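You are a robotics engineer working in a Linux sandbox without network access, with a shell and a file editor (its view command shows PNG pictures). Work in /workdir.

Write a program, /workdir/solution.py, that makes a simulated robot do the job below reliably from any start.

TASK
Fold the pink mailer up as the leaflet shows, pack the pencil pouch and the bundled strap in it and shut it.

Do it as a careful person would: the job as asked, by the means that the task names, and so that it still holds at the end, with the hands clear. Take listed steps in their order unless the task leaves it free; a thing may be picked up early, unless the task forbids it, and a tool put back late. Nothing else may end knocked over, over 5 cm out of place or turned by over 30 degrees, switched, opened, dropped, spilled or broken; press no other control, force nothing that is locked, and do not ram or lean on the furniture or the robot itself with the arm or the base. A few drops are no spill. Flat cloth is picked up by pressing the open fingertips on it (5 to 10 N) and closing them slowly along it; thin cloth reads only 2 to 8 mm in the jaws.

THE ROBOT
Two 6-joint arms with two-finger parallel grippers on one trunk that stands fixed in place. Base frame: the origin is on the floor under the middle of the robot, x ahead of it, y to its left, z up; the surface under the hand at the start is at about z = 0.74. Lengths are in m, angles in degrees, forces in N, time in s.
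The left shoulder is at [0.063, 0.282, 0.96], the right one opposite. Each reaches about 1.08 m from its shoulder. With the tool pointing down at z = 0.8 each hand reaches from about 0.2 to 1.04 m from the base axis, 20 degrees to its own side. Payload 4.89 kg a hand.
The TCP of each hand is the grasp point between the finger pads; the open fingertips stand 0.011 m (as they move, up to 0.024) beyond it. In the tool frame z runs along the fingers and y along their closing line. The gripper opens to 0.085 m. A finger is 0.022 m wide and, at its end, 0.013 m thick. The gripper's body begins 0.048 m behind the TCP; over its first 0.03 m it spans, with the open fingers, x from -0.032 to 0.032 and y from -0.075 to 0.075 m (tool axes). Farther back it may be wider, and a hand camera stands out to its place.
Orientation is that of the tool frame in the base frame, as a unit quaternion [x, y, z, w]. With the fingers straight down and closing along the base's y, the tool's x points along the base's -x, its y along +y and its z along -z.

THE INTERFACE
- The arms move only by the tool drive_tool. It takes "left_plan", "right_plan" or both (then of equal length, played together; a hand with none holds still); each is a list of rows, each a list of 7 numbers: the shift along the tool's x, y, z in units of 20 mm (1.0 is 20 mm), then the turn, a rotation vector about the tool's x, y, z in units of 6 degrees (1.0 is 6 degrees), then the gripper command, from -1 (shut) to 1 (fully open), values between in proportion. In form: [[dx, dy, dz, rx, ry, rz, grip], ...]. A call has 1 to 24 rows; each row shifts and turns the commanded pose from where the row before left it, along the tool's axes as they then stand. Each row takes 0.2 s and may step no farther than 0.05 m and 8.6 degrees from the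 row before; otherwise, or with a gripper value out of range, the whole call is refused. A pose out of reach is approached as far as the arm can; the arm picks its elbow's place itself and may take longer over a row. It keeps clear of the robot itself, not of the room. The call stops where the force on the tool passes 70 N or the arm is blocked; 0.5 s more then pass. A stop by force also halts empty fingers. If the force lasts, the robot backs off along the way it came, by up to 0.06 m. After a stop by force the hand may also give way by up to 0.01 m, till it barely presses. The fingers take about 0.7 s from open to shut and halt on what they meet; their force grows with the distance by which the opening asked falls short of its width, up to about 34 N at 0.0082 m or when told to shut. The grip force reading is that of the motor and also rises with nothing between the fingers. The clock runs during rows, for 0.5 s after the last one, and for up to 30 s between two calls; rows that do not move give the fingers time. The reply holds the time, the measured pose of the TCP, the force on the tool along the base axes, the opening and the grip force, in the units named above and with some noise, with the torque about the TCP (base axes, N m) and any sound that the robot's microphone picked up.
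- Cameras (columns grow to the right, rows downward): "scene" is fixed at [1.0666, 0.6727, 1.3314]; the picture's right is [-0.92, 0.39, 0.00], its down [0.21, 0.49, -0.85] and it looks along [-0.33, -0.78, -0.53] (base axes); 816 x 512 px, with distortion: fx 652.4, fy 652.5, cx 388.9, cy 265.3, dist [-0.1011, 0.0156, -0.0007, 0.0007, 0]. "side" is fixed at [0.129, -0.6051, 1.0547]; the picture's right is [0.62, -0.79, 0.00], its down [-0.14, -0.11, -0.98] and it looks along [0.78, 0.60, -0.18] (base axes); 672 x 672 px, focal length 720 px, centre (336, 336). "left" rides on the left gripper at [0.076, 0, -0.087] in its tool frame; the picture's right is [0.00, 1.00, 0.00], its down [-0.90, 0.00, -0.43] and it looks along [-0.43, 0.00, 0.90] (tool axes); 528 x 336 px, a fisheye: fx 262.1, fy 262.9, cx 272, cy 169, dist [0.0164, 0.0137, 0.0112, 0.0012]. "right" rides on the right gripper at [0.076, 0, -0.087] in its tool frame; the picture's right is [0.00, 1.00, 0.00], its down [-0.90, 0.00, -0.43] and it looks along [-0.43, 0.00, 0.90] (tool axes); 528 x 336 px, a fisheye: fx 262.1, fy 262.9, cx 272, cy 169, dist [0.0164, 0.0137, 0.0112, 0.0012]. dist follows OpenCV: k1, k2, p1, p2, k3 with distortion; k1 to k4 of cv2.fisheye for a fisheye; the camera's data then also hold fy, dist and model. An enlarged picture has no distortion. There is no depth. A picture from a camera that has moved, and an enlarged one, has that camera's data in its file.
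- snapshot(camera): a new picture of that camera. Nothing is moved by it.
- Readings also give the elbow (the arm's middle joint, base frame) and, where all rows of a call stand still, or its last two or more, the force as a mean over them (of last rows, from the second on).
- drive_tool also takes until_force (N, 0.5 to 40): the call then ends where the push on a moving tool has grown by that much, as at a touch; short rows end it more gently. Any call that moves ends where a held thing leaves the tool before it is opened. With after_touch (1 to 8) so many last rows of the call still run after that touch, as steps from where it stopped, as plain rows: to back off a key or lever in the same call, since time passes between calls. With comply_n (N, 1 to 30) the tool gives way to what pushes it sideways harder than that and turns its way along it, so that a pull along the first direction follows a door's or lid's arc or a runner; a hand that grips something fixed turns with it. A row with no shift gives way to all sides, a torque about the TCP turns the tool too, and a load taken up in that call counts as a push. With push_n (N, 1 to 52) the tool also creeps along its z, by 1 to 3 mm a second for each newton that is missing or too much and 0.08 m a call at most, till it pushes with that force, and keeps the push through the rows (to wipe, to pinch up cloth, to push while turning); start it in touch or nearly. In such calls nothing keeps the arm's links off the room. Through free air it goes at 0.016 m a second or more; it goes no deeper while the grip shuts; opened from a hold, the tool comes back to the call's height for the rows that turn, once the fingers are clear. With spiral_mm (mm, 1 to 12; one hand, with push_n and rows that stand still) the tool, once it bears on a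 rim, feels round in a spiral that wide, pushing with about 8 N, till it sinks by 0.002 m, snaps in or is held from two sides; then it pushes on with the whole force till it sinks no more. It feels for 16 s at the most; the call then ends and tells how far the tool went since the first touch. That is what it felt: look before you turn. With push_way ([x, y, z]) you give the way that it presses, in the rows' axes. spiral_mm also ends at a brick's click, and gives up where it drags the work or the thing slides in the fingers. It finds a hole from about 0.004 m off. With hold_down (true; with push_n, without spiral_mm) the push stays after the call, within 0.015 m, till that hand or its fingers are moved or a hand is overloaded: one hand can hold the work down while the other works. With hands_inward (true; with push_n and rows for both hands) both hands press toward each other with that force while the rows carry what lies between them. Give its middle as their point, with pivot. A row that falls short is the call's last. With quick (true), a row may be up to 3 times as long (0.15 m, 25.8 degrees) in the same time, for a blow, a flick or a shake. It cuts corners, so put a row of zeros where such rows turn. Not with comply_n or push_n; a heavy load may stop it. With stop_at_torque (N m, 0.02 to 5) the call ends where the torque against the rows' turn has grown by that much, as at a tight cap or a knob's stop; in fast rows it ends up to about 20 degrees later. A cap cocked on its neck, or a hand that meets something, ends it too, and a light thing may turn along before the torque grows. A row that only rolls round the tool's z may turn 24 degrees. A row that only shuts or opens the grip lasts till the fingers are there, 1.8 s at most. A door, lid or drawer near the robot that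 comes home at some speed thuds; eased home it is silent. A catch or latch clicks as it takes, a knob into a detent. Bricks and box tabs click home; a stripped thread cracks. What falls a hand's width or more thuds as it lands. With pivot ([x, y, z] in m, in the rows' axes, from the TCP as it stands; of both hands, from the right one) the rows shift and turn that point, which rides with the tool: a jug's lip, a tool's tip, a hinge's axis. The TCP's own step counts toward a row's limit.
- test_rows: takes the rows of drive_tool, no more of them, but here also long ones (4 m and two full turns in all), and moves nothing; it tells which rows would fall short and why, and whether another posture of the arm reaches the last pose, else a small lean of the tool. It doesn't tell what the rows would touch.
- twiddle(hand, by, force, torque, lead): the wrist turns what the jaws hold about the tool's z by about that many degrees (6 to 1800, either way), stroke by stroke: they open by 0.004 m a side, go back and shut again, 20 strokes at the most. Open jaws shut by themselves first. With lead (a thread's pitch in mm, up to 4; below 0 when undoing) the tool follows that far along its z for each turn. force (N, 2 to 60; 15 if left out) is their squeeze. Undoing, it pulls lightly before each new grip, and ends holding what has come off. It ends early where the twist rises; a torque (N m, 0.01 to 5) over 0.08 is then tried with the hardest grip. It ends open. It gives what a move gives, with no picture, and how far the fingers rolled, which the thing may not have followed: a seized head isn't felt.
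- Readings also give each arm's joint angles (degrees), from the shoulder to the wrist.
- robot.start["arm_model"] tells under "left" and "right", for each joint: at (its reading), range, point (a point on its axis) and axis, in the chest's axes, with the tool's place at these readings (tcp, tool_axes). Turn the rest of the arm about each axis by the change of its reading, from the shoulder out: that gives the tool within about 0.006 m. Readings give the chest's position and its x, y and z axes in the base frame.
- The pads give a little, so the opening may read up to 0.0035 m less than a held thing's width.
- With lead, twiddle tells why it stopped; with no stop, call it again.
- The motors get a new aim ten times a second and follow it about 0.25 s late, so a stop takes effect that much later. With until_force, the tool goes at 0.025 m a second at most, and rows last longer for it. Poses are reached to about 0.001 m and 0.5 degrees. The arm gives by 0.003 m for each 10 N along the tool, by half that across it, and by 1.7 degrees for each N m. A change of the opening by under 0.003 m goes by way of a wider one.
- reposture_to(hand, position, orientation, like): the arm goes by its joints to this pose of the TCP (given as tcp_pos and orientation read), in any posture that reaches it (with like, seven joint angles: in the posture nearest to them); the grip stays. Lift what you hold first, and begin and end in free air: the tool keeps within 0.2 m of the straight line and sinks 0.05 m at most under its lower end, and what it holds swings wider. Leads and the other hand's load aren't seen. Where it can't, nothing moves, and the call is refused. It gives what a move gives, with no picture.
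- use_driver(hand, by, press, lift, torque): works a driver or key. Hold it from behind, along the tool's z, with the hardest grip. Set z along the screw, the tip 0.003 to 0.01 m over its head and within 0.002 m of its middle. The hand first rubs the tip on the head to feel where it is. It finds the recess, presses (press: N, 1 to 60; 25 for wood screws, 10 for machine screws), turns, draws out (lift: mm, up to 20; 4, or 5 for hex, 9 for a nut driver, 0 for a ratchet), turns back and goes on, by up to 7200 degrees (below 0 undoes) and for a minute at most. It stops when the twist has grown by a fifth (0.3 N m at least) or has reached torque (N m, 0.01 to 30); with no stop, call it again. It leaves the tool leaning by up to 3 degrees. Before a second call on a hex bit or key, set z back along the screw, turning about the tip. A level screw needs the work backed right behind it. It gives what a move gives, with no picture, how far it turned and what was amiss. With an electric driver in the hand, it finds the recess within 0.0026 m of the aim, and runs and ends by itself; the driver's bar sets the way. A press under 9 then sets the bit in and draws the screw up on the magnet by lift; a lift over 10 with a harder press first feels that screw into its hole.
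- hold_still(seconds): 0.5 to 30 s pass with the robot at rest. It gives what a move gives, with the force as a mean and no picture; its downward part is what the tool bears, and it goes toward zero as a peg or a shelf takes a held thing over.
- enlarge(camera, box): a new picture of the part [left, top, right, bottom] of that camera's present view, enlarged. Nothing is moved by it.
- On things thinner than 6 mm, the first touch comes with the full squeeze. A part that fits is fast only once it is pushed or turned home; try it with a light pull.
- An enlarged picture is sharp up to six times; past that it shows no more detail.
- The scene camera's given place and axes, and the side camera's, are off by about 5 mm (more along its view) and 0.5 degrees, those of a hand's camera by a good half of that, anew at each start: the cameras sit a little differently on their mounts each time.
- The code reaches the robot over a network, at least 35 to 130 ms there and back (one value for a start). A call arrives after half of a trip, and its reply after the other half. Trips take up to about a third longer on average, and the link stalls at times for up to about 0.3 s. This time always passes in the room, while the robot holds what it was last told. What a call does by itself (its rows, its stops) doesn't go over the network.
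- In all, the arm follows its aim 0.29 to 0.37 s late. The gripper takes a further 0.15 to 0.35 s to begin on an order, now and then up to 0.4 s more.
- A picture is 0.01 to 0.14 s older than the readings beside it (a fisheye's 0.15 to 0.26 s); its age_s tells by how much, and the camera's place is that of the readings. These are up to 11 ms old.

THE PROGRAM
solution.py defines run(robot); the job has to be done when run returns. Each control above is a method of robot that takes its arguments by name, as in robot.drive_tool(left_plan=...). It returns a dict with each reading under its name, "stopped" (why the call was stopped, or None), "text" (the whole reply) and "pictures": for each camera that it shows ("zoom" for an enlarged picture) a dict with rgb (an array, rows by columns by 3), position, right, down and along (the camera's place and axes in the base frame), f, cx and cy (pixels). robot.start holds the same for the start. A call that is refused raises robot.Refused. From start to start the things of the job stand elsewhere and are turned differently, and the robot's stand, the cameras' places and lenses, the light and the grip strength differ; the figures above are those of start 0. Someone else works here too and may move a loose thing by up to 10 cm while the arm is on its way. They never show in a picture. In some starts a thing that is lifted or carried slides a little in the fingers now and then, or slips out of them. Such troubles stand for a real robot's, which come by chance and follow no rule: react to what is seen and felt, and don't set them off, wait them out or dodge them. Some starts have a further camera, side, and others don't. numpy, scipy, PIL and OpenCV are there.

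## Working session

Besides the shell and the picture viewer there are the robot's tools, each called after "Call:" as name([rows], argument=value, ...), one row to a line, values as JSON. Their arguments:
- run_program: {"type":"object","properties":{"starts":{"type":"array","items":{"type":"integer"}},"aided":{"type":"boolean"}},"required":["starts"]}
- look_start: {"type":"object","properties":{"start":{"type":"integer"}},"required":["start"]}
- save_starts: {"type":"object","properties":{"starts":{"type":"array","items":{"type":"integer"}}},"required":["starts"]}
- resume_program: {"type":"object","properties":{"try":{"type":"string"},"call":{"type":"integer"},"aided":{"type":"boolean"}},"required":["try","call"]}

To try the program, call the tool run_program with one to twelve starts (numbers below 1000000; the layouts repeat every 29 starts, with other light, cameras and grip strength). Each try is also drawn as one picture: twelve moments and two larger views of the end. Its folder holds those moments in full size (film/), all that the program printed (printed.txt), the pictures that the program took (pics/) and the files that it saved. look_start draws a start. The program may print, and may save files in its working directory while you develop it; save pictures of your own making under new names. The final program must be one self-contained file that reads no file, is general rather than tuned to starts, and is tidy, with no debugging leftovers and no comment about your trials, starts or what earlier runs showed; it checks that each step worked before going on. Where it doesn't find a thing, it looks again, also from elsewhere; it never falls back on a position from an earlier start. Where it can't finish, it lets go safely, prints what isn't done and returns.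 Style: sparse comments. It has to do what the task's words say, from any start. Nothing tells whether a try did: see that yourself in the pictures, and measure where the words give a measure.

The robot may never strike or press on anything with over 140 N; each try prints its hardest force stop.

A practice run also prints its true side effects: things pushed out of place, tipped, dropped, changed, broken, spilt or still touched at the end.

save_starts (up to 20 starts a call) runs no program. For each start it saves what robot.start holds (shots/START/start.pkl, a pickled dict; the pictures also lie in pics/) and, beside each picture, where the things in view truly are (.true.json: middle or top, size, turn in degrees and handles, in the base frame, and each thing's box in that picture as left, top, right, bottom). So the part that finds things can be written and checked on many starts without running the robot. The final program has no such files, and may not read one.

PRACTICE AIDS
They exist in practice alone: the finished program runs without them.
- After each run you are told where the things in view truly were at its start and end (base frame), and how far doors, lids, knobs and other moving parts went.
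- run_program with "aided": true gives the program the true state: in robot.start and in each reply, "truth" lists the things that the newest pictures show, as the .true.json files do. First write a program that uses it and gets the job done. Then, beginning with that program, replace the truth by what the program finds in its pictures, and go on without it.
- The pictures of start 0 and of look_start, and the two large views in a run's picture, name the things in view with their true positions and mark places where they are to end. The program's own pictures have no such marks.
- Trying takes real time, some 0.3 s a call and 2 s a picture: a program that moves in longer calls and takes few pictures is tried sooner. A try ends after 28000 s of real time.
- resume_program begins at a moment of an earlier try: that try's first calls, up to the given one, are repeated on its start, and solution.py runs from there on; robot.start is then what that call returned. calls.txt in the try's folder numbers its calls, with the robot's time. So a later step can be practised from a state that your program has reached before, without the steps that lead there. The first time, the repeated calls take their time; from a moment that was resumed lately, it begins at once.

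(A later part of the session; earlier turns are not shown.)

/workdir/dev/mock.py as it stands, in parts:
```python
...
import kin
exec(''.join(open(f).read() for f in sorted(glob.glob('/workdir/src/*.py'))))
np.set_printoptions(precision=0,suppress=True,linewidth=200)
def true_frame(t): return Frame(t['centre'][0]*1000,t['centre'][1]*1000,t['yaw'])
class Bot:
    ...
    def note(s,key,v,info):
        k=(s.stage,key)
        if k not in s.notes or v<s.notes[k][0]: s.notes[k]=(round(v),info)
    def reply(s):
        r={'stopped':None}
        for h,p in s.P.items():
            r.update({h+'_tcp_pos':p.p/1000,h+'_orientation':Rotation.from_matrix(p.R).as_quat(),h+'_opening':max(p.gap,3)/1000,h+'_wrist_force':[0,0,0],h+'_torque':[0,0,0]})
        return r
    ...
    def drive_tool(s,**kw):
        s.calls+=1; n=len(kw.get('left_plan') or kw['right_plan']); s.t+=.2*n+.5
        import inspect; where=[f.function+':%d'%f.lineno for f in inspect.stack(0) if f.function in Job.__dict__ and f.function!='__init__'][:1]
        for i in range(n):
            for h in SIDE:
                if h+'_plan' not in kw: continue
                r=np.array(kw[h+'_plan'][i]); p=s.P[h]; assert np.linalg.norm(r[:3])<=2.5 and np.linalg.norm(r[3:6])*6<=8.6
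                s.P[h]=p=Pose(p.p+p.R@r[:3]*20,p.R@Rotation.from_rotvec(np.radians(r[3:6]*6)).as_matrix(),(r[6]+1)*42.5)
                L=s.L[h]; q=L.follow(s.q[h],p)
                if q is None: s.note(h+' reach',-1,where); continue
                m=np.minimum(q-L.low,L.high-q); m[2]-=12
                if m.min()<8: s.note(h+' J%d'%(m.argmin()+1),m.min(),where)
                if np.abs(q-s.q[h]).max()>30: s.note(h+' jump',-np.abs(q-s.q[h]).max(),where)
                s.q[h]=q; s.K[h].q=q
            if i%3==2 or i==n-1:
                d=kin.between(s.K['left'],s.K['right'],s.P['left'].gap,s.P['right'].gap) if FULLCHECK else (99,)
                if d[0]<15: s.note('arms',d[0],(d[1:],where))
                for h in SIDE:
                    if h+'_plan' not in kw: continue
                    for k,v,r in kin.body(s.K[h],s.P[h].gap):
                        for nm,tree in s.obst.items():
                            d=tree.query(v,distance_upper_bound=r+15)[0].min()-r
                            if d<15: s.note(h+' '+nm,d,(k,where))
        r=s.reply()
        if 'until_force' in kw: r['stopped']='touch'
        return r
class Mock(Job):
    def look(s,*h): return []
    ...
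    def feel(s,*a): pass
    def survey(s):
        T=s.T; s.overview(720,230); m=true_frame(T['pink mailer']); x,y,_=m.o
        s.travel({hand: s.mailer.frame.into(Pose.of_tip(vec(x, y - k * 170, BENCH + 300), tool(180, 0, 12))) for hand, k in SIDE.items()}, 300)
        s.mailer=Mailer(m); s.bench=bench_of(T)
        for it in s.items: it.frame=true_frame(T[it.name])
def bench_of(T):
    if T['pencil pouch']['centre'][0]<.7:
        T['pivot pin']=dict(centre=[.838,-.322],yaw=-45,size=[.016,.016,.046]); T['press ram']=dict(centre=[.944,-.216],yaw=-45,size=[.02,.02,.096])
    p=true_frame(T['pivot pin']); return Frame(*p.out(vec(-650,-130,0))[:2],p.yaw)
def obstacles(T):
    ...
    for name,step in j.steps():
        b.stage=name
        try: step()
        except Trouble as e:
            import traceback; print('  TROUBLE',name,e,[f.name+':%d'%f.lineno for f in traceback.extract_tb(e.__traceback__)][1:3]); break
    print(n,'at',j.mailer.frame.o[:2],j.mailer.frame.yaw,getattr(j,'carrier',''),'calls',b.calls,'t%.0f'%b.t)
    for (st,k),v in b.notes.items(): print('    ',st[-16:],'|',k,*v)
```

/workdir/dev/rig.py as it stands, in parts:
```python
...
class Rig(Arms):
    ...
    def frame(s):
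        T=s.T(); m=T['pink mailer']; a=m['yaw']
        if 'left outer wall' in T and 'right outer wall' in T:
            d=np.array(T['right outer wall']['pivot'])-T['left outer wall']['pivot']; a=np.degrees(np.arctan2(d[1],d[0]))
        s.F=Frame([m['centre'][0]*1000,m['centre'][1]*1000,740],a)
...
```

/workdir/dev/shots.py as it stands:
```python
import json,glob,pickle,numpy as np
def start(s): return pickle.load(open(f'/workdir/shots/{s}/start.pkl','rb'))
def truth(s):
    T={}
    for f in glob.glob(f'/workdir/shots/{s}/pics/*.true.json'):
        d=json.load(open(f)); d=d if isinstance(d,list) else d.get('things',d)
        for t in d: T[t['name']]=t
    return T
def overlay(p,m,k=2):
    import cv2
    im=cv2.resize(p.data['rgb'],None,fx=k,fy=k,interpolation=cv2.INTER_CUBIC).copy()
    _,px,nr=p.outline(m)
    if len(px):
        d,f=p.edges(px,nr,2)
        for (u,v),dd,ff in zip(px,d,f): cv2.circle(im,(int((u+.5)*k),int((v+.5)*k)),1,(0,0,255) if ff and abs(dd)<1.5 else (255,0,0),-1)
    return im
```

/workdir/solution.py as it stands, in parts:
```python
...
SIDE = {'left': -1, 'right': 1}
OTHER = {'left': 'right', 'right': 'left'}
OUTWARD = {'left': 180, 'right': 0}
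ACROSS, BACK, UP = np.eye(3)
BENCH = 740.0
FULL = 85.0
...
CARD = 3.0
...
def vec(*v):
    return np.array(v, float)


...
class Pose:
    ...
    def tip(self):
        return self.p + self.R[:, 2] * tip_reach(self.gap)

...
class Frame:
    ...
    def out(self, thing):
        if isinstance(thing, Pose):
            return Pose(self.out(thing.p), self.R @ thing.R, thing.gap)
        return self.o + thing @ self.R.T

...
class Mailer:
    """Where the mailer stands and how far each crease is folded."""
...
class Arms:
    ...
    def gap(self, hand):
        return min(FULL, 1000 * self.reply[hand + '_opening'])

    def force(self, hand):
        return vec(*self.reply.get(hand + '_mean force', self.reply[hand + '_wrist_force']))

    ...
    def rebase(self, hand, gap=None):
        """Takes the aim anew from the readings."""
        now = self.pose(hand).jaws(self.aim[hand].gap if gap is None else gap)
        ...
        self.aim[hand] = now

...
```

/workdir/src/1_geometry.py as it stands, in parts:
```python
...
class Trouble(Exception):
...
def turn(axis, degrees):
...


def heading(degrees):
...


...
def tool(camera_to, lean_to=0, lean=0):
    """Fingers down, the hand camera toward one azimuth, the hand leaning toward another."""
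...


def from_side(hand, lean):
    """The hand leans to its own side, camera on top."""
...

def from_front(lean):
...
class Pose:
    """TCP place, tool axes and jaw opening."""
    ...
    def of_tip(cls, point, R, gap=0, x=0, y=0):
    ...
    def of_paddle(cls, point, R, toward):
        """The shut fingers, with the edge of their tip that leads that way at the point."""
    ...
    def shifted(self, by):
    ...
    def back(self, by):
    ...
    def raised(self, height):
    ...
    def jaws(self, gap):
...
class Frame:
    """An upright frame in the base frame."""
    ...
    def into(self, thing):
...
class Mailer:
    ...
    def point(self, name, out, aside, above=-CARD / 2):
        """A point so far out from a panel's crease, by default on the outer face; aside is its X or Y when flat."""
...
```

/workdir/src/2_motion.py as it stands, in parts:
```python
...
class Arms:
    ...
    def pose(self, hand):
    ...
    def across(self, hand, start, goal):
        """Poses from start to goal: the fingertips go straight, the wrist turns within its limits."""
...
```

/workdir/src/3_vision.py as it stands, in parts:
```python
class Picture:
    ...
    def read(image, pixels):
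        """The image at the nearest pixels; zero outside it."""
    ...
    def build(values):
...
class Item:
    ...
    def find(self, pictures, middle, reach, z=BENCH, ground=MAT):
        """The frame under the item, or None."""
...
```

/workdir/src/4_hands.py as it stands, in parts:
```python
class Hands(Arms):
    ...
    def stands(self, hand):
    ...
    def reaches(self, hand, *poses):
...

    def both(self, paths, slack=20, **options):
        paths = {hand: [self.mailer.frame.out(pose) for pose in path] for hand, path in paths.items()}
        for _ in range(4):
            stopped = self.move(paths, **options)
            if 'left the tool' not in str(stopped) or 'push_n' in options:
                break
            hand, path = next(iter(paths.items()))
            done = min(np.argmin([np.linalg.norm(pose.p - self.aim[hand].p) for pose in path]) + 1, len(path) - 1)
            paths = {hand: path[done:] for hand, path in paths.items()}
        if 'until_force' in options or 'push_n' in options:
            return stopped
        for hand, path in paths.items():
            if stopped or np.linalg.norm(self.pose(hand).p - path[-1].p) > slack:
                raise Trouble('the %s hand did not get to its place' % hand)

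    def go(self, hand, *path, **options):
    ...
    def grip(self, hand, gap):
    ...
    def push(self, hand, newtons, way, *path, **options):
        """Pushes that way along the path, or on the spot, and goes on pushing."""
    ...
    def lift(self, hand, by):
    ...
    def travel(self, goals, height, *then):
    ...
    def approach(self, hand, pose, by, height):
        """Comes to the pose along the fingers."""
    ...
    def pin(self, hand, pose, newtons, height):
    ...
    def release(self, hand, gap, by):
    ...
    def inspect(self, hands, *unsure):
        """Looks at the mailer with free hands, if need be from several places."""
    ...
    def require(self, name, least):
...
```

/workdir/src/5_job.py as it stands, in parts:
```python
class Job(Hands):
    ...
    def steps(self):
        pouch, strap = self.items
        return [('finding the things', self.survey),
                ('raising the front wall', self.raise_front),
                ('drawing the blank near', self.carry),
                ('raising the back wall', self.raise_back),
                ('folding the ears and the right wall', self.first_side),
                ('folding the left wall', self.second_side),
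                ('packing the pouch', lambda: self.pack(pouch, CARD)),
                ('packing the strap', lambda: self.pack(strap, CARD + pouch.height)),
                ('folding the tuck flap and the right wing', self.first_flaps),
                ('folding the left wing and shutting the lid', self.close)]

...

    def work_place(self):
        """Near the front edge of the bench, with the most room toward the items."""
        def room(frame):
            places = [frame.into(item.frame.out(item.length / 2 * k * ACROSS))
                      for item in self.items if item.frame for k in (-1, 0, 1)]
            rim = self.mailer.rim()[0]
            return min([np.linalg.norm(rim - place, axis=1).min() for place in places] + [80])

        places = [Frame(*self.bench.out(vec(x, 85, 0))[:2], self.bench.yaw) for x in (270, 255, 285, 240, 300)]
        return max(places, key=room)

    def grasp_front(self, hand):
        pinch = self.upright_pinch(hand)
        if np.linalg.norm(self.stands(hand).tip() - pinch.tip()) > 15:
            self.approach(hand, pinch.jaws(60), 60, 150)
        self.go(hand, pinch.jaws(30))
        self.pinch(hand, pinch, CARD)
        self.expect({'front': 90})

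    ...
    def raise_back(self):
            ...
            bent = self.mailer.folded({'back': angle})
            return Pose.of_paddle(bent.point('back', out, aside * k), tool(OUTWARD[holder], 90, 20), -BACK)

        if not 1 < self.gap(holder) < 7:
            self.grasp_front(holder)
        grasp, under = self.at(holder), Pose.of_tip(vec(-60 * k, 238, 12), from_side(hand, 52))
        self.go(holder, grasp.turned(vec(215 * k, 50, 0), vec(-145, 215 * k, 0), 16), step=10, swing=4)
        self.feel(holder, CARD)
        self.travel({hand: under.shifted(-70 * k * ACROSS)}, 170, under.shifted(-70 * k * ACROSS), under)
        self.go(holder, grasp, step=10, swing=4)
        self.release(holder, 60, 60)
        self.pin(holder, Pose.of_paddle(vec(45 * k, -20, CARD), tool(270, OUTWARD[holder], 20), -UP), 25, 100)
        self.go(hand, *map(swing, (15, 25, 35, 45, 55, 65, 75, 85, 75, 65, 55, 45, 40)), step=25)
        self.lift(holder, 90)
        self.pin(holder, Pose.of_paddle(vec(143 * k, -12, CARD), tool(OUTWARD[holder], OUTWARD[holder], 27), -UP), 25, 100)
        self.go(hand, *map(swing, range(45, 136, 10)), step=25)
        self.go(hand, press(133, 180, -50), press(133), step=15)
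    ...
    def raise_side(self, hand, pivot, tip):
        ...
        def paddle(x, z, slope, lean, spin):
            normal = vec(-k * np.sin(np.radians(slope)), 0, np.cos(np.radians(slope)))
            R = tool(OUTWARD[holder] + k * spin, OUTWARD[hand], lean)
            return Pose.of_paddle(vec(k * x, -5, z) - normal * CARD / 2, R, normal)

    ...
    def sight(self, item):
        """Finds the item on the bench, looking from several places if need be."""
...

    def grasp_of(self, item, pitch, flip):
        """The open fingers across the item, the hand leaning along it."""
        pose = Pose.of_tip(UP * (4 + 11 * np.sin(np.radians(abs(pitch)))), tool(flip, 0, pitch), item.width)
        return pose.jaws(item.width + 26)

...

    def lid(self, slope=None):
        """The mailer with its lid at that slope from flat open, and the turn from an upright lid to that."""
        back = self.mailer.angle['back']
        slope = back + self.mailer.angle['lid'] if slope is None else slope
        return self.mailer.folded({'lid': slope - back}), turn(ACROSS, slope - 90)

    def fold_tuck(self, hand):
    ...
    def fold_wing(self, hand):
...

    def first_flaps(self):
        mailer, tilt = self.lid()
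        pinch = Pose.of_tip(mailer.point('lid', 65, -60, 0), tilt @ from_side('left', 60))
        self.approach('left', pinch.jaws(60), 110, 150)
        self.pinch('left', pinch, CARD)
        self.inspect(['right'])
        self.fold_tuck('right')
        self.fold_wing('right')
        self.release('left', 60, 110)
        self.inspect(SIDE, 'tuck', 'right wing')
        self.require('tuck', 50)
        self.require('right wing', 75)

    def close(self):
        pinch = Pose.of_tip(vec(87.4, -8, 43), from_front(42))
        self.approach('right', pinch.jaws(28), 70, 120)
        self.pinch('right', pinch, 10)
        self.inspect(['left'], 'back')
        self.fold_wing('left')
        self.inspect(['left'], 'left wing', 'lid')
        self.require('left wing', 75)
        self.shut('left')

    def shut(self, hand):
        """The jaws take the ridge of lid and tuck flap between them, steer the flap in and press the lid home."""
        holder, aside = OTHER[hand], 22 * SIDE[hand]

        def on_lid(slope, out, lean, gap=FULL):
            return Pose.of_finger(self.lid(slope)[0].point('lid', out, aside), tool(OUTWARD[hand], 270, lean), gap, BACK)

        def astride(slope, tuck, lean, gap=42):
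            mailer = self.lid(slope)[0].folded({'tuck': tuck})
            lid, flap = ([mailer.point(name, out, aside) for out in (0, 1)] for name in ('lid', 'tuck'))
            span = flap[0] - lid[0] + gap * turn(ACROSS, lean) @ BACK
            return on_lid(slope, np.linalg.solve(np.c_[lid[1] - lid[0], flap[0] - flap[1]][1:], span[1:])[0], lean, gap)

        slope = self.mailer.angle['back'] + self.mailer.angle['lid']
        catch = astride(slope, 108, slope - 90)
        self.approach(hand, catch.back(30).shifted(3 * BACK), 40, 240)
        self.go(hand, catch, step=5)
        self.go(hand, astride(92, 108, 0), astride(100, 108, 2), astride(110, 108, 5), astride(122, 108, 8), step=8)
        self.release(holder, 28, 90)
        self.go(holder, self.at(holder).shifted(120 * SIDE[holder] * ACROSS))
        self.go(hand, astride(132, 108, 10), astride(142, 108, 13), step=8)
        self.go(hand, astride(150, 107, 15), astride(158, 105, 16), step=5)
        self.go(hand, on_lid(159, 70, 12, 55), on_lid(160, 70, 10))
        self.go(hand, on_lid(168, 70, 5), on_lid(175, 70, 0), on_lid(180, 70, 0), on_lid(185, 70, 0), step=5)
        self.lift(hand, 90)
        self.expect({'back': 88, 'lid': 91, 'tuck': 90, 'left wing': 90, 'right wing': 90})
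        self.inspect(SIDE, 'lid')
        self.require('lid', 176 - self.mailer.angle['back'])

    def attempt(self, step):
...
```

```bash
cd /workdir && python - <<'E'
s=open('src/5_job.py').read()
s=s.replace("vec(x, y - k * 170, BENCH + 300), tool(180, 0, 12)","vec(x - 50, y / 2 - k * 170, BENCH + 300), tool(180, 0, 10)")
old=s[s.index("    def work_place"):s.index("    def grasp_front")]
new='''    def work_place(self):
        """Near the front edge of the bench, clear of the items and as squarely before the robot as can be."""
        def merit(frame):
            spots = [frame.into(item.frame.out(item.length / 2 * k * ACROSS))
                     for item in self.items if item.frame for k in (-1, 0, 1)]
            return min([np.linalg.norm(rim - spot, axis=1).min() for spot in spots] + [65]) - .2 * abs(frame.o[1])

        rim, yaw = self.mailer.rim()[0], np.clip(self.bench.yaw, -110, -70)
        depth = 80 + 130 * abs(np.sin(np.radians(yaw - self.bench.yaw)))
        return max((Frame(*self.bench.out(vec(x, depth, 0))[:2], yaw) for x in range(220, 291, 10)), key=merit)

'''
s=s.replace(old,new); open('src/5_job.py','w').write(s)
s=open('dev/mock.py').read()
s=s.replace("vec(x, y - k * 170, BENCH + 300), tool(180, 0, 12)","vec(x-50, y/2 - k * 170, BENCH + 300), tool(180, 0, 10)")
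s=s.replace("    p=true_frame(T['pivot pin']);","""    if 'pivot pin' not in T:
        r=[T[n]['centre'] for n in ('press ram','return spring') if n in T][0]; T['pivot pin']=dict(centre=[.715,r[1]],yaw=-90,size=[.016,.016,.046])
    p=true_frame(T['pivot pin']);""")
open('dev/mock.py','w').write(s)
E
(python dev/mock.py 1 16 10 14 7 13 6 8 9 12 > tmp/a.txt 2>&1 & python dev/mock.py 0 2 4 11 15 17 18 > tmp/b.txt 2>&1; wait); cat tmp/a.txt tmp/b.txt
```

```text
1 at [545. -22.] -70 right calls 182 t356
     g the front wall | left J3 -6 ['raise_front:801']
     g the blank near | left J3 -6 ['carry:833']
     ng the back wall | left J3 2 ['raise_back:856']
     ng the back wall | left leaflet 14 ('link', ['raise_back:856'])
     d the right wall | left J3 -4 ['fold_ears:889']
     ng the left wall | left J3 0 ['raise_side:936']
     d the right wing | left J3 2 ['first_flaps:1041']
     shutting the lid | left J3 2 ['close:1055']
     shutting the lid | left J6 5 ['fold_wing:1034']
     shutting the lid | right J3 6 ['shut:1080']
16 at [552. -29.] -70 right calls 183 t364
     g the blank near | left J3 3 ['carry:833']
     ng the back wall | left J3 3 ['raise_back:856']
     ng the back wall | left leaflet 11 ('link', ['raise_back:856'])
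     d the right wall | left J3 -2 ['fold_ears:889']
     ng the left wall | left J3 1 ['raise_side:936']
     d the right wing | left J3 3 ['first_flaps:1041']
     shutting the lid | left J3 3 ['close:1055']
     shutting the lid | left J6 4 ['fold_wing:1034']
     shutting the lid | right J3 7 ['shut:1080']
10 at [566. -43.] -70 right calls 183 t364
     g the blank near | left J3 6 ['carry:833']
     ng the back wall | left J3 6 ['raise_back:870']
     ng the back wall | left leaflet 12 ('link', ['raise_back:856'])
     d the right wall | left J3 1 ['fold_ears:889']
     ng the left wall | left J3 4 ['raise_side:936']
     d the right wing | left J3 6 ['first_flaps:1047']
     shutting the lid | left J3 6 ['shut:1087']
     shutting the lid | left J6 3 ['fold_wing:1034']
14 at [559. -36.] -70 right calls 182 t354
     g the front wall | left J3 2 ['raise_front:801']
     g the blank near | left J3 2 ['carry:833']
     ng the back wall | left J3 4 ['raise_back:856']
     ng the back wall | left leaflet 4 ('link', ['raise_back:856'])
     d the right wall | left J3 0 ['fold_ears:889']
     ng the left wall | left J3 3 ['raise_side:936']
     d the right wing | left J3 4 ['first_flaps:1041']
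     shutting the lid | left J3 4 ['close:1055']
     shutting the lid | left J6 4 ['fold_wing:1034']
     shutting the lid | right J3 8 ['shut:1080']
Traceback (most recent call last):
  File "/workdir/dev/mock.py", line 72, in <module>
    b=Bot(n); j=Mock(b); j.T=truth(n); b.obst=obstacles(j.T)
                                              ~~~~~~~~~^^^^^
  File "/workdir/dev/mock.py", line 63, in obstacles
    B=bench_of(T); O={}; lf=true_frame(T['leaflet']) if 'leaflet' in T else Frame(*B.out(vec(270,556,0))[:2],B.yaw)
  File "/workdir/dev/mock.py", line 60, in bench_of
    r=[T[n]['centre'] for n in ('press ram','return spring') if n in T][0]; T['pivot pin']=dict(centre=[.715,r[1]],yaw=-90,size=[.016,.016,.046])
      ~~~~~~~~~~~~~~~~~~~~~~~~~~~~~~~~~~~~~~~~~~~~~~~~~~~~~~~~~~~~~~~~~^^^
IndexError: list index out of range
0 at [665. -40.] -90.0 left calls 183 t356
2 at [ 615. -100.] -90.0 left calls 183 t355
     shutting the lid | right J3 4 ['shut:1080']
4 at [665. 100.] -90.0 right calls 183 t354
11 at [665.  90.] -90.0 left calls 182 t356
15 at [665.  40.] -90.0 left calls 182 t356
17 at [665. -70.] -90.0 left calls 183 t355
18 at [665.  70.] -90.0 left calls 182 t355
```

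```bash
cd /workdir && python - <<'E'
s=open('src/5_job.py').read()
s=s.replace("np.clip(self.bench.yaw, -110, -70)","np.clip(self.bench.yaw, -106, -74)").replace("depth = 80 + 130 * abs","depth = 80 + 75 * abs")
s=s.replace("self.travel({hand: under.shifted(-70 * k * ACROSS)}, 170, under.shifted(-70 * k * ACROSS), under)","beside = under.shifted(-42 * k * ACROSS)\n        self.travel({hand: beside}, 170, beside, under)")
open('src/5_job.py','w').write(s)
s=open('dev/mock.py').read()
s=s.replace("m[2]-=12","m[2]=min(q[2]-14,164-q[2])")
s=s.replace("""r=[T[n]['centre'] for n in ('press ram','return spring') if n in T][0]""","""r=([T[n]['centre'] for n in ('press ram','return spring') if n in T]+[[0,T['pencil pouch']['centre'][1]-.55]])[0]""")
open('dev/mock.py','w').write(s)
E
(python dev/mock.py 1 16 10 14 7 13 6 8 9 12 > tmp/a.txt 2>&1 & python dev/mock.py arms 1 3 7 > tmp/b.txt 2>&1; wait); cat tmp/a.txt tmp/b.txt
```

```text
1 at [524. -28.] -74 right calls 182 t357
     g the front wall | left J3 6 ['raise_front:801']
     g the blank near | left J3 6 ['carry:833']
     d the right wall | left J3 8 ['fold_ears:890']
     shutting the lid | left J6 8 ['fold_wing:1035']
16 at [524. -28.] -74 right calls 183 t364
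     d the right wall | left J3 8 ['fold_ears:890']
     shutting the lid | left J6 8 ['fold_wing:1035']
10 at [546. -49.] -74 right calls 183 t364
     shutting the lid | left J6 6 ['fold_wing:1035']
14 at [538. -42.] -74 right calls 182 t354
     shutting the lid | left J6 7 ['fold_wing:1035']
7 at [665. -15.] -90 left calls 182 t358
  TROUBLE folding the left wing and shutting the lid the left hand cannot reach its place ['close:1060', 'shut:1077']
13 at [ 665. -110.] -90.0 left calls 169 t326
6 at [665. -10.] -90.0 left calls 182 t355
8 at [665. -10.] -90.0 right calls 183 t355
9 at [665.  90.] -90.0 right calls 183 t354
12 at [665.  60.] -90.0 left calls 182 t356
1 at [524. -28.] -74 right calls 182 t357
     g the front wall | left J3 6 ['raise_front:801']
     g the blank near | left J3 6 ['carry:833']
     d the right wall | left J3 8 ['fold_ears:890']
     d the right wall | arms 1 (('link', 'link'), ['raise_side:941'])
     ng the left wall | arms 14 (('cam', 'cam'), ['raise_side:941'])
     shutting the lid | left J6 8 ['fold_wing:1035']
3 at [665. 120.] -90.0 right calls 183 t354
     d the right wall | arms 1 (('link', 'link'), ['raise_side:941'])
     ng the left wall | arms 14 (('cam', 'cam'), ['raise_side:941'])
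7 at [665. -15.] -90 left calls 182 t358
     d the right wall | arms 1 (('link', 'link'), ['raise_side:941'])
     ng the left wall | arms 13 (('cam', 'cam'), ['roll_side:953'])
```

```bash
cd /workdir && python - <<'E'
s=open('src/5_job.py').read()
old=s[s.index("    def grasp_of"):s.index("    def lid(self")]
new='''    def passage(self, item, hand, azimuth, lean):
        """The grasp across the item with the camera that way, and the way round the lid to the front of the mailer."""
        k, middle = SIDE[hand], self.mailer.frame.into(item.frame.o)
        middle[2] = 4 + 11 * np.sin(np.radians(lean))
        grasp, R = Pose.of_tip(middle, tool(azimuth, azimuth, lean), item.width), tool(OUTWARD[hand], OUTWARD[hand], lean)
        behind, beside = (Pose.of_tip(vec(200 * k, y, 45), R, item.width) for y in (np.clip(middle[1], -25, 215), -25))
        frame = self.mailer.frame
        turning = [frame.into(pose) for pose in self.across(hand, frame.out(grasp.raised(45)), frame.out(behind))]
        return [grasp, grasp.raised(45), *turning, beside, beside.raised(85)]

    def plan(self, item):
        """The hand, camera azimuth and lean with which the item can be taken, or None."""
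        frame = self.mailer.frame
        hand = 'left' if frame.into(item.frame.o)[0] < 0 else 'right'
        ends = sorted((item.frame.yaw + by for by in (0, 180)), key=lambda end: heading(end) @ self.bench.R[:, 1])
        for lean in 0, 12, 22:
            for end in ends[:1 if lean else 2]:
                try:
                    path = self.passage(item, hand, end - frame.yaw, lean)
                except Trouble:
                    continue
                if self.reaches(hand, path[0].back(90), *path) and self.clearance(path[0].back(90), *path) > 8:
                    return hand, end - frame.yaw, lean
        return None

    def draw_near(self, item):
        """The shut fingers press on the item and slide it toward a free spot beside the lid."""
        middle = self.mailer.frame.into(item.frame.o) * (1, 1, 0)
        hand = 'left' if middle[0] < 0 else 'right'
        way = vec(205 * SIDE[hand], 170, 0) - middle
        way *= min(1, 110 / np.linalg.norm(way))
        azimuth = 270 + 25 * SIDE[hand]
        press = Pose.of_paddle(middle + item.height * UP, tool(azimuth, azimuth, 28), -UP)
        if self.clearance(press.raised(120), press, press.shifted(way)) < 5:
            press = Pose.of_tip(middle + item.height * UP, tool(OUTWARD[hand]))
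        self.fetch(hand, press.raised(100))
        self.pin(hand, press, 8, 100)
        self.push(hand, 8, -UP, self.at(hand).shifted(way), step=6)
        self.lift(hand, 100)
        self.spot(item, hand)

    def fetch(self, hand, pose):
        """Goes to a pose behind the mailer, round the lid."""
        if self.stands(hand).tip()[1] < 100 < pose.tip()[1]:
            self.travel({hand: Pose.of_tip(vec(240 * SIDE[hand], 150, 130), tool(OUTWARD[hand]))}, 130)
        self.travel({hand: pose}, pose.tip()[2])

    def spot(self, item, hand):
        """Looks at the item from close by. Tells whether it is still where it was."""
        before, item.frame = item.frame, item.find(self.look(hand), item.frame.o, 130)
        if item.frame is None:
            self.sight(item)
            return False
        return np.linalg.norm((item.frame.o - before.o)[:2]) < 8 and abs(item.frame.R[:, 0] @ before.R[:, 1]) < .12

    def pick(self, item):
        if item.frame is None:
            self.sight(item)
        for _ in range(8):
            plan = self.plan(item)
            if plan is None:
                self.draw_near(item)
                continue
            hand, azimuth, lean = plan
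            self.fetch(hand, self.passage(item, *plan)[0].jaws(FULL).back(90))
            if self.spot(item, hand):
                break
        else:
            raise Trouble('the %s cannot be taken' % item.name)
        azimuth += (item.frame.yaw - self.mailer.frame.yaw - azimuth + 90) % 180 - 90
        grasp, *path = self.passage(item, hand, azimuth, lean)
        around = grasp.jaws(item.width + 24)
        self.go(hand, around.back(60), around.back(28))
        if self.go(hand, around, step=5, until_force=8):
            raise Trouble('a finger has met the %s' % item.name)
        self.pinch(hand, grasp.jaws(item.width - 12), item.width)
        item.frame = None
        self.go(hand, *(pose.jaws(item.width - 12) for pose in path), step=20, swing=6)
        self.feel(hand, item.width)
        return hand, lean

    def pack(self, item, floor):
        hand, lean = self.pick(item)
        angle = np.radians(lean)
        low = 70 - 43 * np.cos(angle) + 13 * np.sin(angle)
        y = min(0, self.mailer.point('lid', 35, 0, CARD / 2)[1] - 66)
        R = turn(ACROSS, 8) @ tool(OUTWARD[hand], OUTWARD[hand], lean)
        over, near, inside = (Pose.of_tip(vec(0, *at), R, item.width).jaws(item.width - 12)
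                              for at in ((y - 8, 85), (y, low + 12), (y, low)))
        self.go(hand, over, step=20)
        self.feel(hand, item.width)
        self.go(hand, near, step=12)
        self.go(hand, inside, step=3, until_force=4)
        self.grip(hand, item.width + 7)
        self.go(hand, self.at(hand).shifted(vec(0, -10, 70)), over.shifted(vec(0, -10, 30)).jaws(FULL))
        pictures = self.look(hand)
        self.go(hand, self.at(hand).shifted(200 * SIDE[hand] * ACROSS))
        self.inspect(SIDE)
        lying = item.find(pictures, self.mailer.frame.o, 50, BENCH + floor, PINK)
        if lying is None:
            raise Trouble('the %s is not in the mailer' % item.name)

'''
s=s.replace(old,new)
old=s[s.index("    def first_flaps"):s.index("    def shut(")]
new='''    def first_flaps(self):
        holder = self.nearer_hand()
        hand, (mailer, tilt) = OTHER[holder], self.lid()
        pinch = Pose.of_tip(mailer.point('lid', 65, 60 * SIDE[holder], 0), tilt @ from_side(holder, 60))
        self.approach(holder, pinch.jaws(60), 110, 150)
        self.pinch(holder, pinch, CARD)
        self.inspect([hand])
        self.fold_tuck(hand)
        self.fold_wing(hand)
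        self.release(holder, 60, 110)
        self.inspect(SIDE, 'tuck', hand + ' wing')
        self.require('tuck', 50)
        self.require(hand + ' wing', 75)
        self.closer = holder

    def nearer_hand(self):
        return 'left' if self.mailer.frame.o[1] > -45 else 'right'

    def close(self):
        hand, holder = self.closer, OTHER[self.closer]
        pinch = Pose.of_tip(vec(87.4 * SIDE[holder], -8, 43), from_front(42))
        self.approach(holder, pinch.jaws(28), 70, 120)
        self.pinch(holder, pinch, 10)
        self.inspect([hand], 'back')
        self.fold_wing(hand)
        self.inspect([hand], hand + ' wing', 'lid')
        self.require(hand + ' wing', 75)
        self.shut(hand)

'''
s=s.replace(old,new)
s=s.replace("'folding the tuck flap and the right wing'","'folding the tuck flap and one wing'").replace("'folding the left wing and shutting the lid'","'folding the other wing and shutting the lid'")
s=s.replace("vec(k * x, -5, z)","vec(k * x, -2, z)")
open('src/5_job.py','w').write(s)
s=open('src/4_hands.py').read()
s=s.replace('''    def both(self''','''    def clearance(self, *poses):
        """The least distance between the hand and the mailer on the way through the poses."""
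        rim, parts = self.mailer.rim()[0], vec(((0, 0, -5), (13, 62, 29)), ((0, 0, -65), (19, 75, 30)),
                                               ((21, 0, -102), (76, 18, 18)), ((0, 0, -150), (40, 40, 55)))
        stops = [(a.p + t * (b.p - a.p), (a, b)[round(t)].R) for a, b in zip(poses, poses[1:]) for t in np.linspace(0, 1, 8)]
        return min(np.linalg.norm((np.abs((rim - p) @ R - middle) - half).clip(0), axis=1).min()
                   for p, R in stops for middle, half in parts)

    def both(self''')
open('src/4_hands.py','w').write(s)
s=open('dev/mock.py').read()
s=s.replace('''    def survey(s):''','''    def spot(s,item,hand): return True
    def draw_near(s,item):
        super().draw_near(item); m=s.mailer.frame.into(item.frame.o)*(1,1,0); w=vec(205*np.sign(m[0]),170,0)-m; w*=min(1,110/np.linalg.norm(w))
        item.frame=Frame(*s.mailer.frame.out(m+w)[:2],item.frame.yaw); print('   drag',item.name,m[:2],w[:2])
    def pick(s,item):
        s.robot.obst.pop(item.name); r=super().pick(item); item.find=lambda *a:Frame(*s.mailer.frame.o[:2],s.mailer.frame.yaw); s.picks=getattr(s,'picks',[])+[r]; return r
    def survey(s):''')
s=s.replace("if 'until_force' in kw: r['stopped']='touch'","if kw.get('until_force')==3: r['stopped']='touch'").replace("'calls',b.calls","getattr(j,'picks',''),'calls',b.calls")
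s=s.replace("""        b.stage=name
""","""        b.stage=name
        if 'packing' in name: b.obst['box']=spatial.KDTree(j.mailer.frame.out(j.mailer.rim()[0]))
        else: b.obst.pop('box',0)
""").replace("if d<15: s.note(h+' '+nm","if d<(15 if nm!='box' else 2.5): s.note(h+' '+nm")
open('dev/mock.py','w').write(s)
E
(python dev/mock.py 1 16 10 14 7 13 6 8 9 12 > tmp/a.txt 2>&1 & python dev/mock.py 0 2 3 4 5 11 15 17 18 19 > tmp/b.txt 2>&1; wait); cat tmp/a.txt tmp/b.txt | grep -v "left J[36] [678] "
```

```text
1 at [524. -28.] -74 right [('left', 0), ('right', 0)] calls 215 t429
     acking the pouch | left box 2 ('lump', ['pack:1101'])
16 at [524. -28.] -74 right [('left', 0), ('right', 12)] calls 216 t435
     acking the pouch | left box 2 ('lump', ['pack:1101'])
10 at [546. -49.] -74 right [('left', 0), ('right', 0)] calls 217 t436
     acking the pouch | left box 2 ('lump', ['pack:1101'])
     acking the strap | right J3 6 ['fetch:1054']
14 at [538. -42.] -74 right [('left', 0), ('right', 12)] calls 218 t439
     acking the pouch | left box 2 ('lump', ['pack:1101'])
7 at [665. -15.] -90 left [('left', 22), ('right', 0)] calls 216 t438
13 at [ 665. -110.] -90.0 left [('left', 12), ('right', 0)] calls 218 t435
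6 at [665. -10.] -90.0 left [('left', 0), ('right', 0)] calls 216 t431
     acking the pouch | left box 2 ('lump', ['pack:1101'])
   drag pencil pouch [-166.  326.] [ -27. -107.]
8 at [665. -10.] -90.0 right [('left', 0), ('right', 0)] calls 223 t448
     acking the pouch | left box 2 ('lump', ['pack:1101'])
9 at [665.  90.] -90.0 right [('left', 0), ('right', 0)] calls 217 t430
     acking the pouch | left box 2 ('lump', ['pack:1101'])
   drag pencil pouch [-174.  332.] [ -21. -108.]
12 at [665.  60.] -90.0 left [('left', 0), ('right', 0)] calls 222 t452
     acking the pouch | left box 2 ('lump', ['pack:1101'])
   drag pencil pouch [-135.  328.] [ -45. -101.]
0 at [665. -40.] -90.0 left [('left', 0), ('right', 0)] calls 221 t436
     acking the pouch | left box 2 ('lump', ['pack:1101'])
2 at [ 615. -100.] -90.0 left [('left', 0), ('right', 0)] calls 218 t437
     acking the pouch | left box 2 ('lump', ['pack:1101'])
3 at [665. 120.] -90.0 right [('left', 12), ('right', 0)] calls 218 t436
   drag bundled strap [168. 323.] [  26. -107.]
4 at [665. 100.] -90.0 right [('left', 12), ('right', 0)] calls 222 t442
5 at [665. -40.] -90.0 left [('left', 0), ('right', 0)] calls 217 t435
     acking the pouch | left box 2 ('lump', ['pack:1101'])
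11 at [665.  90.] -90.0 left [('left', 0), ('right', 0)] calls 216 t435
     acking the pouch | left J3 3 ['fetch:1054']
     acking the pouch | left box 2 ('lump', ['pack:1101'])
15 at [665.  40.] -90.0 left [('left', 0), ('right', 0)] calls 216 t434
     acking the pouch | left box 2 ('lump', ['pack:1101'])
17 at [665. -70.] -90.0 left [('left', 12), ('right', 0)] calls 217 t434
18 at [665.  70.] -90.0 left [('left', 12), ('right', 0)] calls 217 t434
19 at [665.   0.] -90.0 right [('left', 0), ('right', 0)] calls 215 t420
     acking the pouch | left box 2 ('lump', ['pack:1101'])
```

```bash
cd /workdir && cat > dev/wrap.py <<'E'


import pickle, traceback, sys, time
np.set_printoptions(precision=1, suppress=True, linewidth=200)
def short(n): return ''.join(w[0] for w in n.split())
TN = {'front': 'front wall', 'back': 'back wall', 'lid': 'lid', 'tuck': 'tuck flap'}
for h in SIDE:
    TN.update({h + ' front ear': h + ' front ear', h + ' back ear': h + ' back ear', h + ' wing': h + ' lid wing', h + ' outer': h + ' outer wall', h + ' top': h + ' wall top', h + ' inner': h + ' inner wall'})
class Count:
    def __init__(s, r, n): s.r, s.n, s.start, s.Refused = r, n, r.start, r.Refused
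    def __getattr__(s, k):
        def f(**kw):
            s.n += 1
            return getattr(s.r, k)(**kw)
        return f
_fit = fit
def fit(*a):
    m, q = _fit(*a); SHARES.append(round(q, 2)); return m, q
SHARES = []; LOOKS = []; OUT = []
def say(*a):
    OUT.append(' '.join(map(str, a)))
class Dev(Job):
    def T(s): return {t['name'].replace('pink mailer ', ''): t for t in s.reply.get('truth', [])}
    def true_frame(s):
        T = s.T()
        if 'pink mailer' not in T: return None
        m = T['pink mailer']; a = m['yaw']
        if 'left outer wall' in T and 'right outer wall' in T:
            d = np.array(T['right outer wall']['pivot']) - T['left outer wall']['pivot']; a = np.degrees(np.arctan2(d[1], d[0]))
        return Frame(m['centre'][0] * 1000, m['centre'][1] * 1000, a)
    def where(s):
        return '/'.join('%s:%d' % (f.name, f.lineno) for f in traceback.extract_stack() if f.name in Job.__dict__ and f.name not in ('attempt', '__init__'))[-34:]
    def status(s, seen=False):
        T, F = s.T(), s.true_frame()
        if F is None: return ''
        e = s.mailer.frame.into(F.o)
        out = 'box %.1f %.1f y%.1f t%s |' % (e[0], e[1], F.yaw - s.mailer.frame.yaw, T['pink mailer'].get('tilt'))
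        for n, tn in TN.items():
            if tn in T and (abs(T[tn]['now']) > 3 or s.mailer.angle[n] > 3):
                out += ' %s=%.0f' % (short(n), T[tn]['now'])
                if seen and abs(T[tn]['now'] - s.mailer.angle[n]) > 2: out += '(%.0f)' % s.mailer.angle[n]
        return out
    def move(s, paths, **kw):
        h0 = len(s.heard); st = super().move(paths, **kw); h = next(iter(paths))
        say('  #%d' % s.robot.n, s.where(), h[0], s.stands(h).tip().round(0), 'w%.1f' % s.gap(h), 'F', (s.force(h) @ s.mailer.frame.R).round(0), s.status(), s.heard[h0:], (st or '')[:50])
        return st
    def look(s, *hands):
        P = super().look(*hands)
        LOOKS.append(dict(n=s.robot.n, where=s.where(), hands=hands, data=[p.data for p in P], state=s.state(), truth=s.T()))
        return P
    def recognise(s, pictures, unsure):
        SHARES.clear(); ok = super().recognise(pictures, unsure); LOOKS[-1]['unsure'] = unsure
        say('SEE #%d L%d' % (s.robot.n, len(LOOKS) - 1), s.where(), ok, SHARES, s.status(True))
        return ok
    def spot(s, item, hand):
        r = super().spot(item, hand); s.item(item, item.frame); return r
    def item(s, item, f):
        t = s.T().get(item.name)
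        if t and f: say('ITEM L%d' % (len(LOOKS) - 1), item.name, 'score %.2f' % item.score, 'err', f.into(np.array(t['centre']) * 1000)[:2], '%.0f' % ((t['yaw'] - f.yaw + 90) % 180 - 90), 'at', s.mailer.frame.into(np.array(t['centre']) * 1000))
        else: say('ITEM L%d' % (len(LOOKS) - 1), item.name, f and s.mailer.frame.into(f.o), getattr(item, 'score', 0))
    def state(s):
        fr = lambda f: f and [float(f.o[0]), float(f.o[1]), float(f.yaw)]
        extra = {k: v for k, v in vars(s).items() if isinstance(v, (str, bool, int, set)) and k != 'heard'}
        return dict(frame=fr(s.mailer.frame), angle={k: float(v) for k, v in s.mailer.angle.items()}, mount={h: m.tolist() for h, m in s.mount.items()},
                    bench=fr(s.bench), items=[fr(i.frame) for i in s.items], extra=extra, gaps={h: float(a.gap) for h, a in s.aim.items()})
    def restore(s, d):
        fr = lambda f: f and Frame(*f)
        s.mailer = Mailer(fr(d['frame']), d['angle']); s.bench = fr(d['bench']); vars(s).update(d['extra'])
        for h in SIDE: s.mount[h][:] = d['mount'][h]; s.rebase(h, d['gaps'][h])
        for i, f in zip(s.items, d['items']): i.frame = fr(f)
def run(robot):
    n0 = 0
    if STATE: robot.start['arm_model'] = STATE['model']; n0 = STATE['n']
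    job = Dev(Count(robot, n0)); states = {}; fails = 0; t0 = time.time()
    if STATE: job.restore(STATE)
    let_go = job.let_go
    def logged():
        nonlocal fails
        e = sys.exc_info()[1]; fails += 1
        if e:
            msg = 'TROUBLE #%d %s %s %s' % (job.robot.n, e, ['%s:%d' % (f.name, f.lineno) for f in traceback.extract_tb(e.__traceback__)][1:5], job.status())
            say(msg); print(msg[:260])
        if fails > RETRIES: raise SystemExit
        let_go()
    job.let_go = logged
    try:
        for i, (name, step) in enumerate(job.steps()):
            if not FIRST <= i <= LAST: continue
            states[i] = dict(job.state(), n=job.robot.n, model=robot.start['arm_model'])
            say('STEP', i, name, '#%d' % job.robot.n, 't%.0f' % job.reply['time'])
            job.attempt(step)
            if i == 0:
                say('SEE', job.status(), job.mount, 'bench', job.bench.o, job.bench.yaw)
                for it in job.items: job.item(it, it.frame)
        states[LAST + 1] = dict(job.state(), n=job.robot.n, model=robot.start['arm_model'])
        print('done', job.status())
    except (SystemExit, Trouble): pass
    finally:
        say('END', 'real %.0f' % (time.time() - t0))
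        open('log.txt', 'w').write('\n'.join(OUT) + '\n'); pickle.dump(states, open('states.pkl', 'wb')); pickle.dump(LOOKS, open('looks.pkl', 'wb'))
E
cat > dev/build.py <<'E'
# build.py [final] | [from RUN STEP] [last N] [retries N]
import sys,glob,pickle
a=sys.argv[1:]; src=''.join(open(f).read() for f in sorted(glob.glob('/workdir/src/*.py')))
opt=lambda k,d:int(a[a.index(k)+1]) if k in a else d
if 'final' not in a:
    st,first=None,0
    if 'from' in a:
        i=a.index('from'); d=sorted(glob.glob('/workdir/runs/%s*'%a[i+1]))[-1]; first=int(a[i+2]); st=pickle.load(open(d+'/states.pkl','rb'))[first]; print('resume',d,'call',st['n'])
    src+='\nSTATE=%r\nFIRST=%d;LAST=%d;RETRIES=%d\n'%(st,first,opt('last',99),opt('retries',0))+open('/workdir/dev/wrap.py').read()
open('/workdir/solution.py','w').write(src)
E
python dev/build.py && python -c "import ast;ast.parse(open('solution.py').read())"
```

```text
(no output)
```

Call:
run_program(starts=[3], aided=true)

```text
start 3: the program ran to its end; ended at 162 s after 70 calls; force stops 0; side effects: none; picture: runs/059_start3/film.png
truly, at the start (base frame, m): pink mailer middle [0.749, 0.101, 0.741], turned -94.0 degrees; pencil pouch middle [0.968, 0.3, 0.749], turned -123.0 degrees; pink mailer inside top [0.753, 0.101, 0.743], turned -94.0 degrees; bundled strap middle [0.779, -0.179, 0.748], turned -32.0 degrees; pink mailer left front ear middle [0.674, 0.217, 0.741], turned to -0.0 degrees (shut 90.0, open 0.0); pivot pin middle [0.715, -0.27, 0.763], turned -90.0 degrees; pink mailer right inner wall middle [0.737, -0.084, 0.741], turned to 0.0 degrees (shut 90.0, open 0.0); pink mailer right front ear middle [0.66, -0.005, 0.741], turned to -0.0 degrees (shut 90.0, open 0.0);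 pink mailer right wall top middle [0.739, -0.052, 0.741], turned to 0.0 degrees (shut 90.0, open 0.0); pink mailer left inner wall middle [0.76, 0.286, 0.741], turned to 0.0 degrees (shut 90.0, open 0.0); ball grip middle [0.715, -0.355, 0.758], turned -90.0 degrees; pink mailer left wall top middle [0.758, 0.254, 0.741], turned to 0.0 degrees (shut 90.0, open 0.0); return spring middle [0.785, -0.27, 0.755], turned -90.0 degrees; pink mailer left outer wall middle [0.756, 0.221, 0.741], turned to -0.0 degrees (shut 90.0, open 0.0); pink mailer right outer wall middle [0.741, -0.019, 0.741], turned to -0.0 degrees (shut 90.0, open 0.0); pink mailer front wall middle [0.666, 0.106, 0.741], turned to 0.0 degrees (shut 90.0, open 0.0)
truly, at the end (base frame, m): pink mailer middle [0.659, 0.113, 0.742], turned -92.0 degrees; pencil pouch middle [0.968, 0.3, 0.749], turned -123.0 degrees; pink mailer inside top [0.663, 0.113, 0.743], turned -92.0 degrees; bundled strap middle [0.779, -0.179, 0.748], turned -32.0 degrees; pink mailer right inner wall middle [0.651, -0.073, 0.742], turned to 0.1 degrees (shut 90.0, open 0.0); pink mailer left inner wall middle [0.667, 0.298, 0.742], turned to -0.0 degrees (shut 90.0, open 0.0); pink mailer right wall top middle [0.653, -0.04, 0.742], turned to 1.0 degrees (shut 90.0, open 0.0); pink mailer right front ear middle [0.589, 0.005, 0.767], turned to -1.0 degrees (shut 90.0, open 0.0); pink mailer left wall top middle [0.666, 0.266, 0.742], turned to -0.0 degrees (shut 90.0, open 0.0); pink mailer left front ear middle [0.599, 0.227, 0.767], turned to -1.0 degrees (shut 90.0, open 0.0); pink mailer right outer wall middle [0.654, -0.008, 0.742], turned to -0.0 degrees (shut 90.0, open 0.0); pink mailer left outer wall middle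 [0.665, 0.233, 0.742], turned to 0.0 degrees (shut 90.0, open 0.0); pink mailer right back ear middle [0.733, -0.002, 0.756], turned to 1.0 degrees (shut 90.0, open 0.0); pivot pin middle [0.715, -0.27, 0.763], turned -90.0 degrees; pink mailer left back ear middle [0.743, 0.22, 0.755], turned to 0.0 degrees (shut 90.0, open 0.0); pink mailer right lid wing middle [0.806, 0.005, 0.797], turned to 1.3 degrees (shut 90.0, open 0.0)
truly, parts that move: pink mailer left front ear turns from 90 (shut) to 0 (open) degrees: -0 at the start, -1.1 to -0 on the way, -1 at the end; pink mailer right inner wall turns from 90 (shut) to 0 (open) degrees: 0 at the start, 0 to 0.1 on the way, 0.1 at the end; pink mailer right front ear turns from 90 (shut) to 0 (open) degrees: -0 at the start, -1.1 to -0 on the way, -1 at the end; pink mailer right wall top turns from 90 (shut) to 0 (open) degrees: 0 at the start, 0 to 1 on the way, 1 at the end; pink mailer left inner wall turns from 90 (shut) to 0 (open) degrees: 0 at the start, 0 to 0 on the way, -0 at the end; pink mailer left wall top turns from 90 (shut) to 0 (open) degrees: 0 at the start, 0 to 0 on the way, -0 at the end; pink mailer left outer wall turns from 90 (shut) to 0 (open) degrees: -0 at the start, -0 to 0.5 on the way, 0 at the end; pink mailer right outer wall turns from 90 (shut) to 0 (open) degrees: -0 at the start, -0.1 to 1.8 on the way, -0 at the end
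TROUBLE #70 the back panel is folded by only 29 degrees ['raise_back:880', 'require:707'] box 0.5 -0.3 y-0.2 t0 |
```

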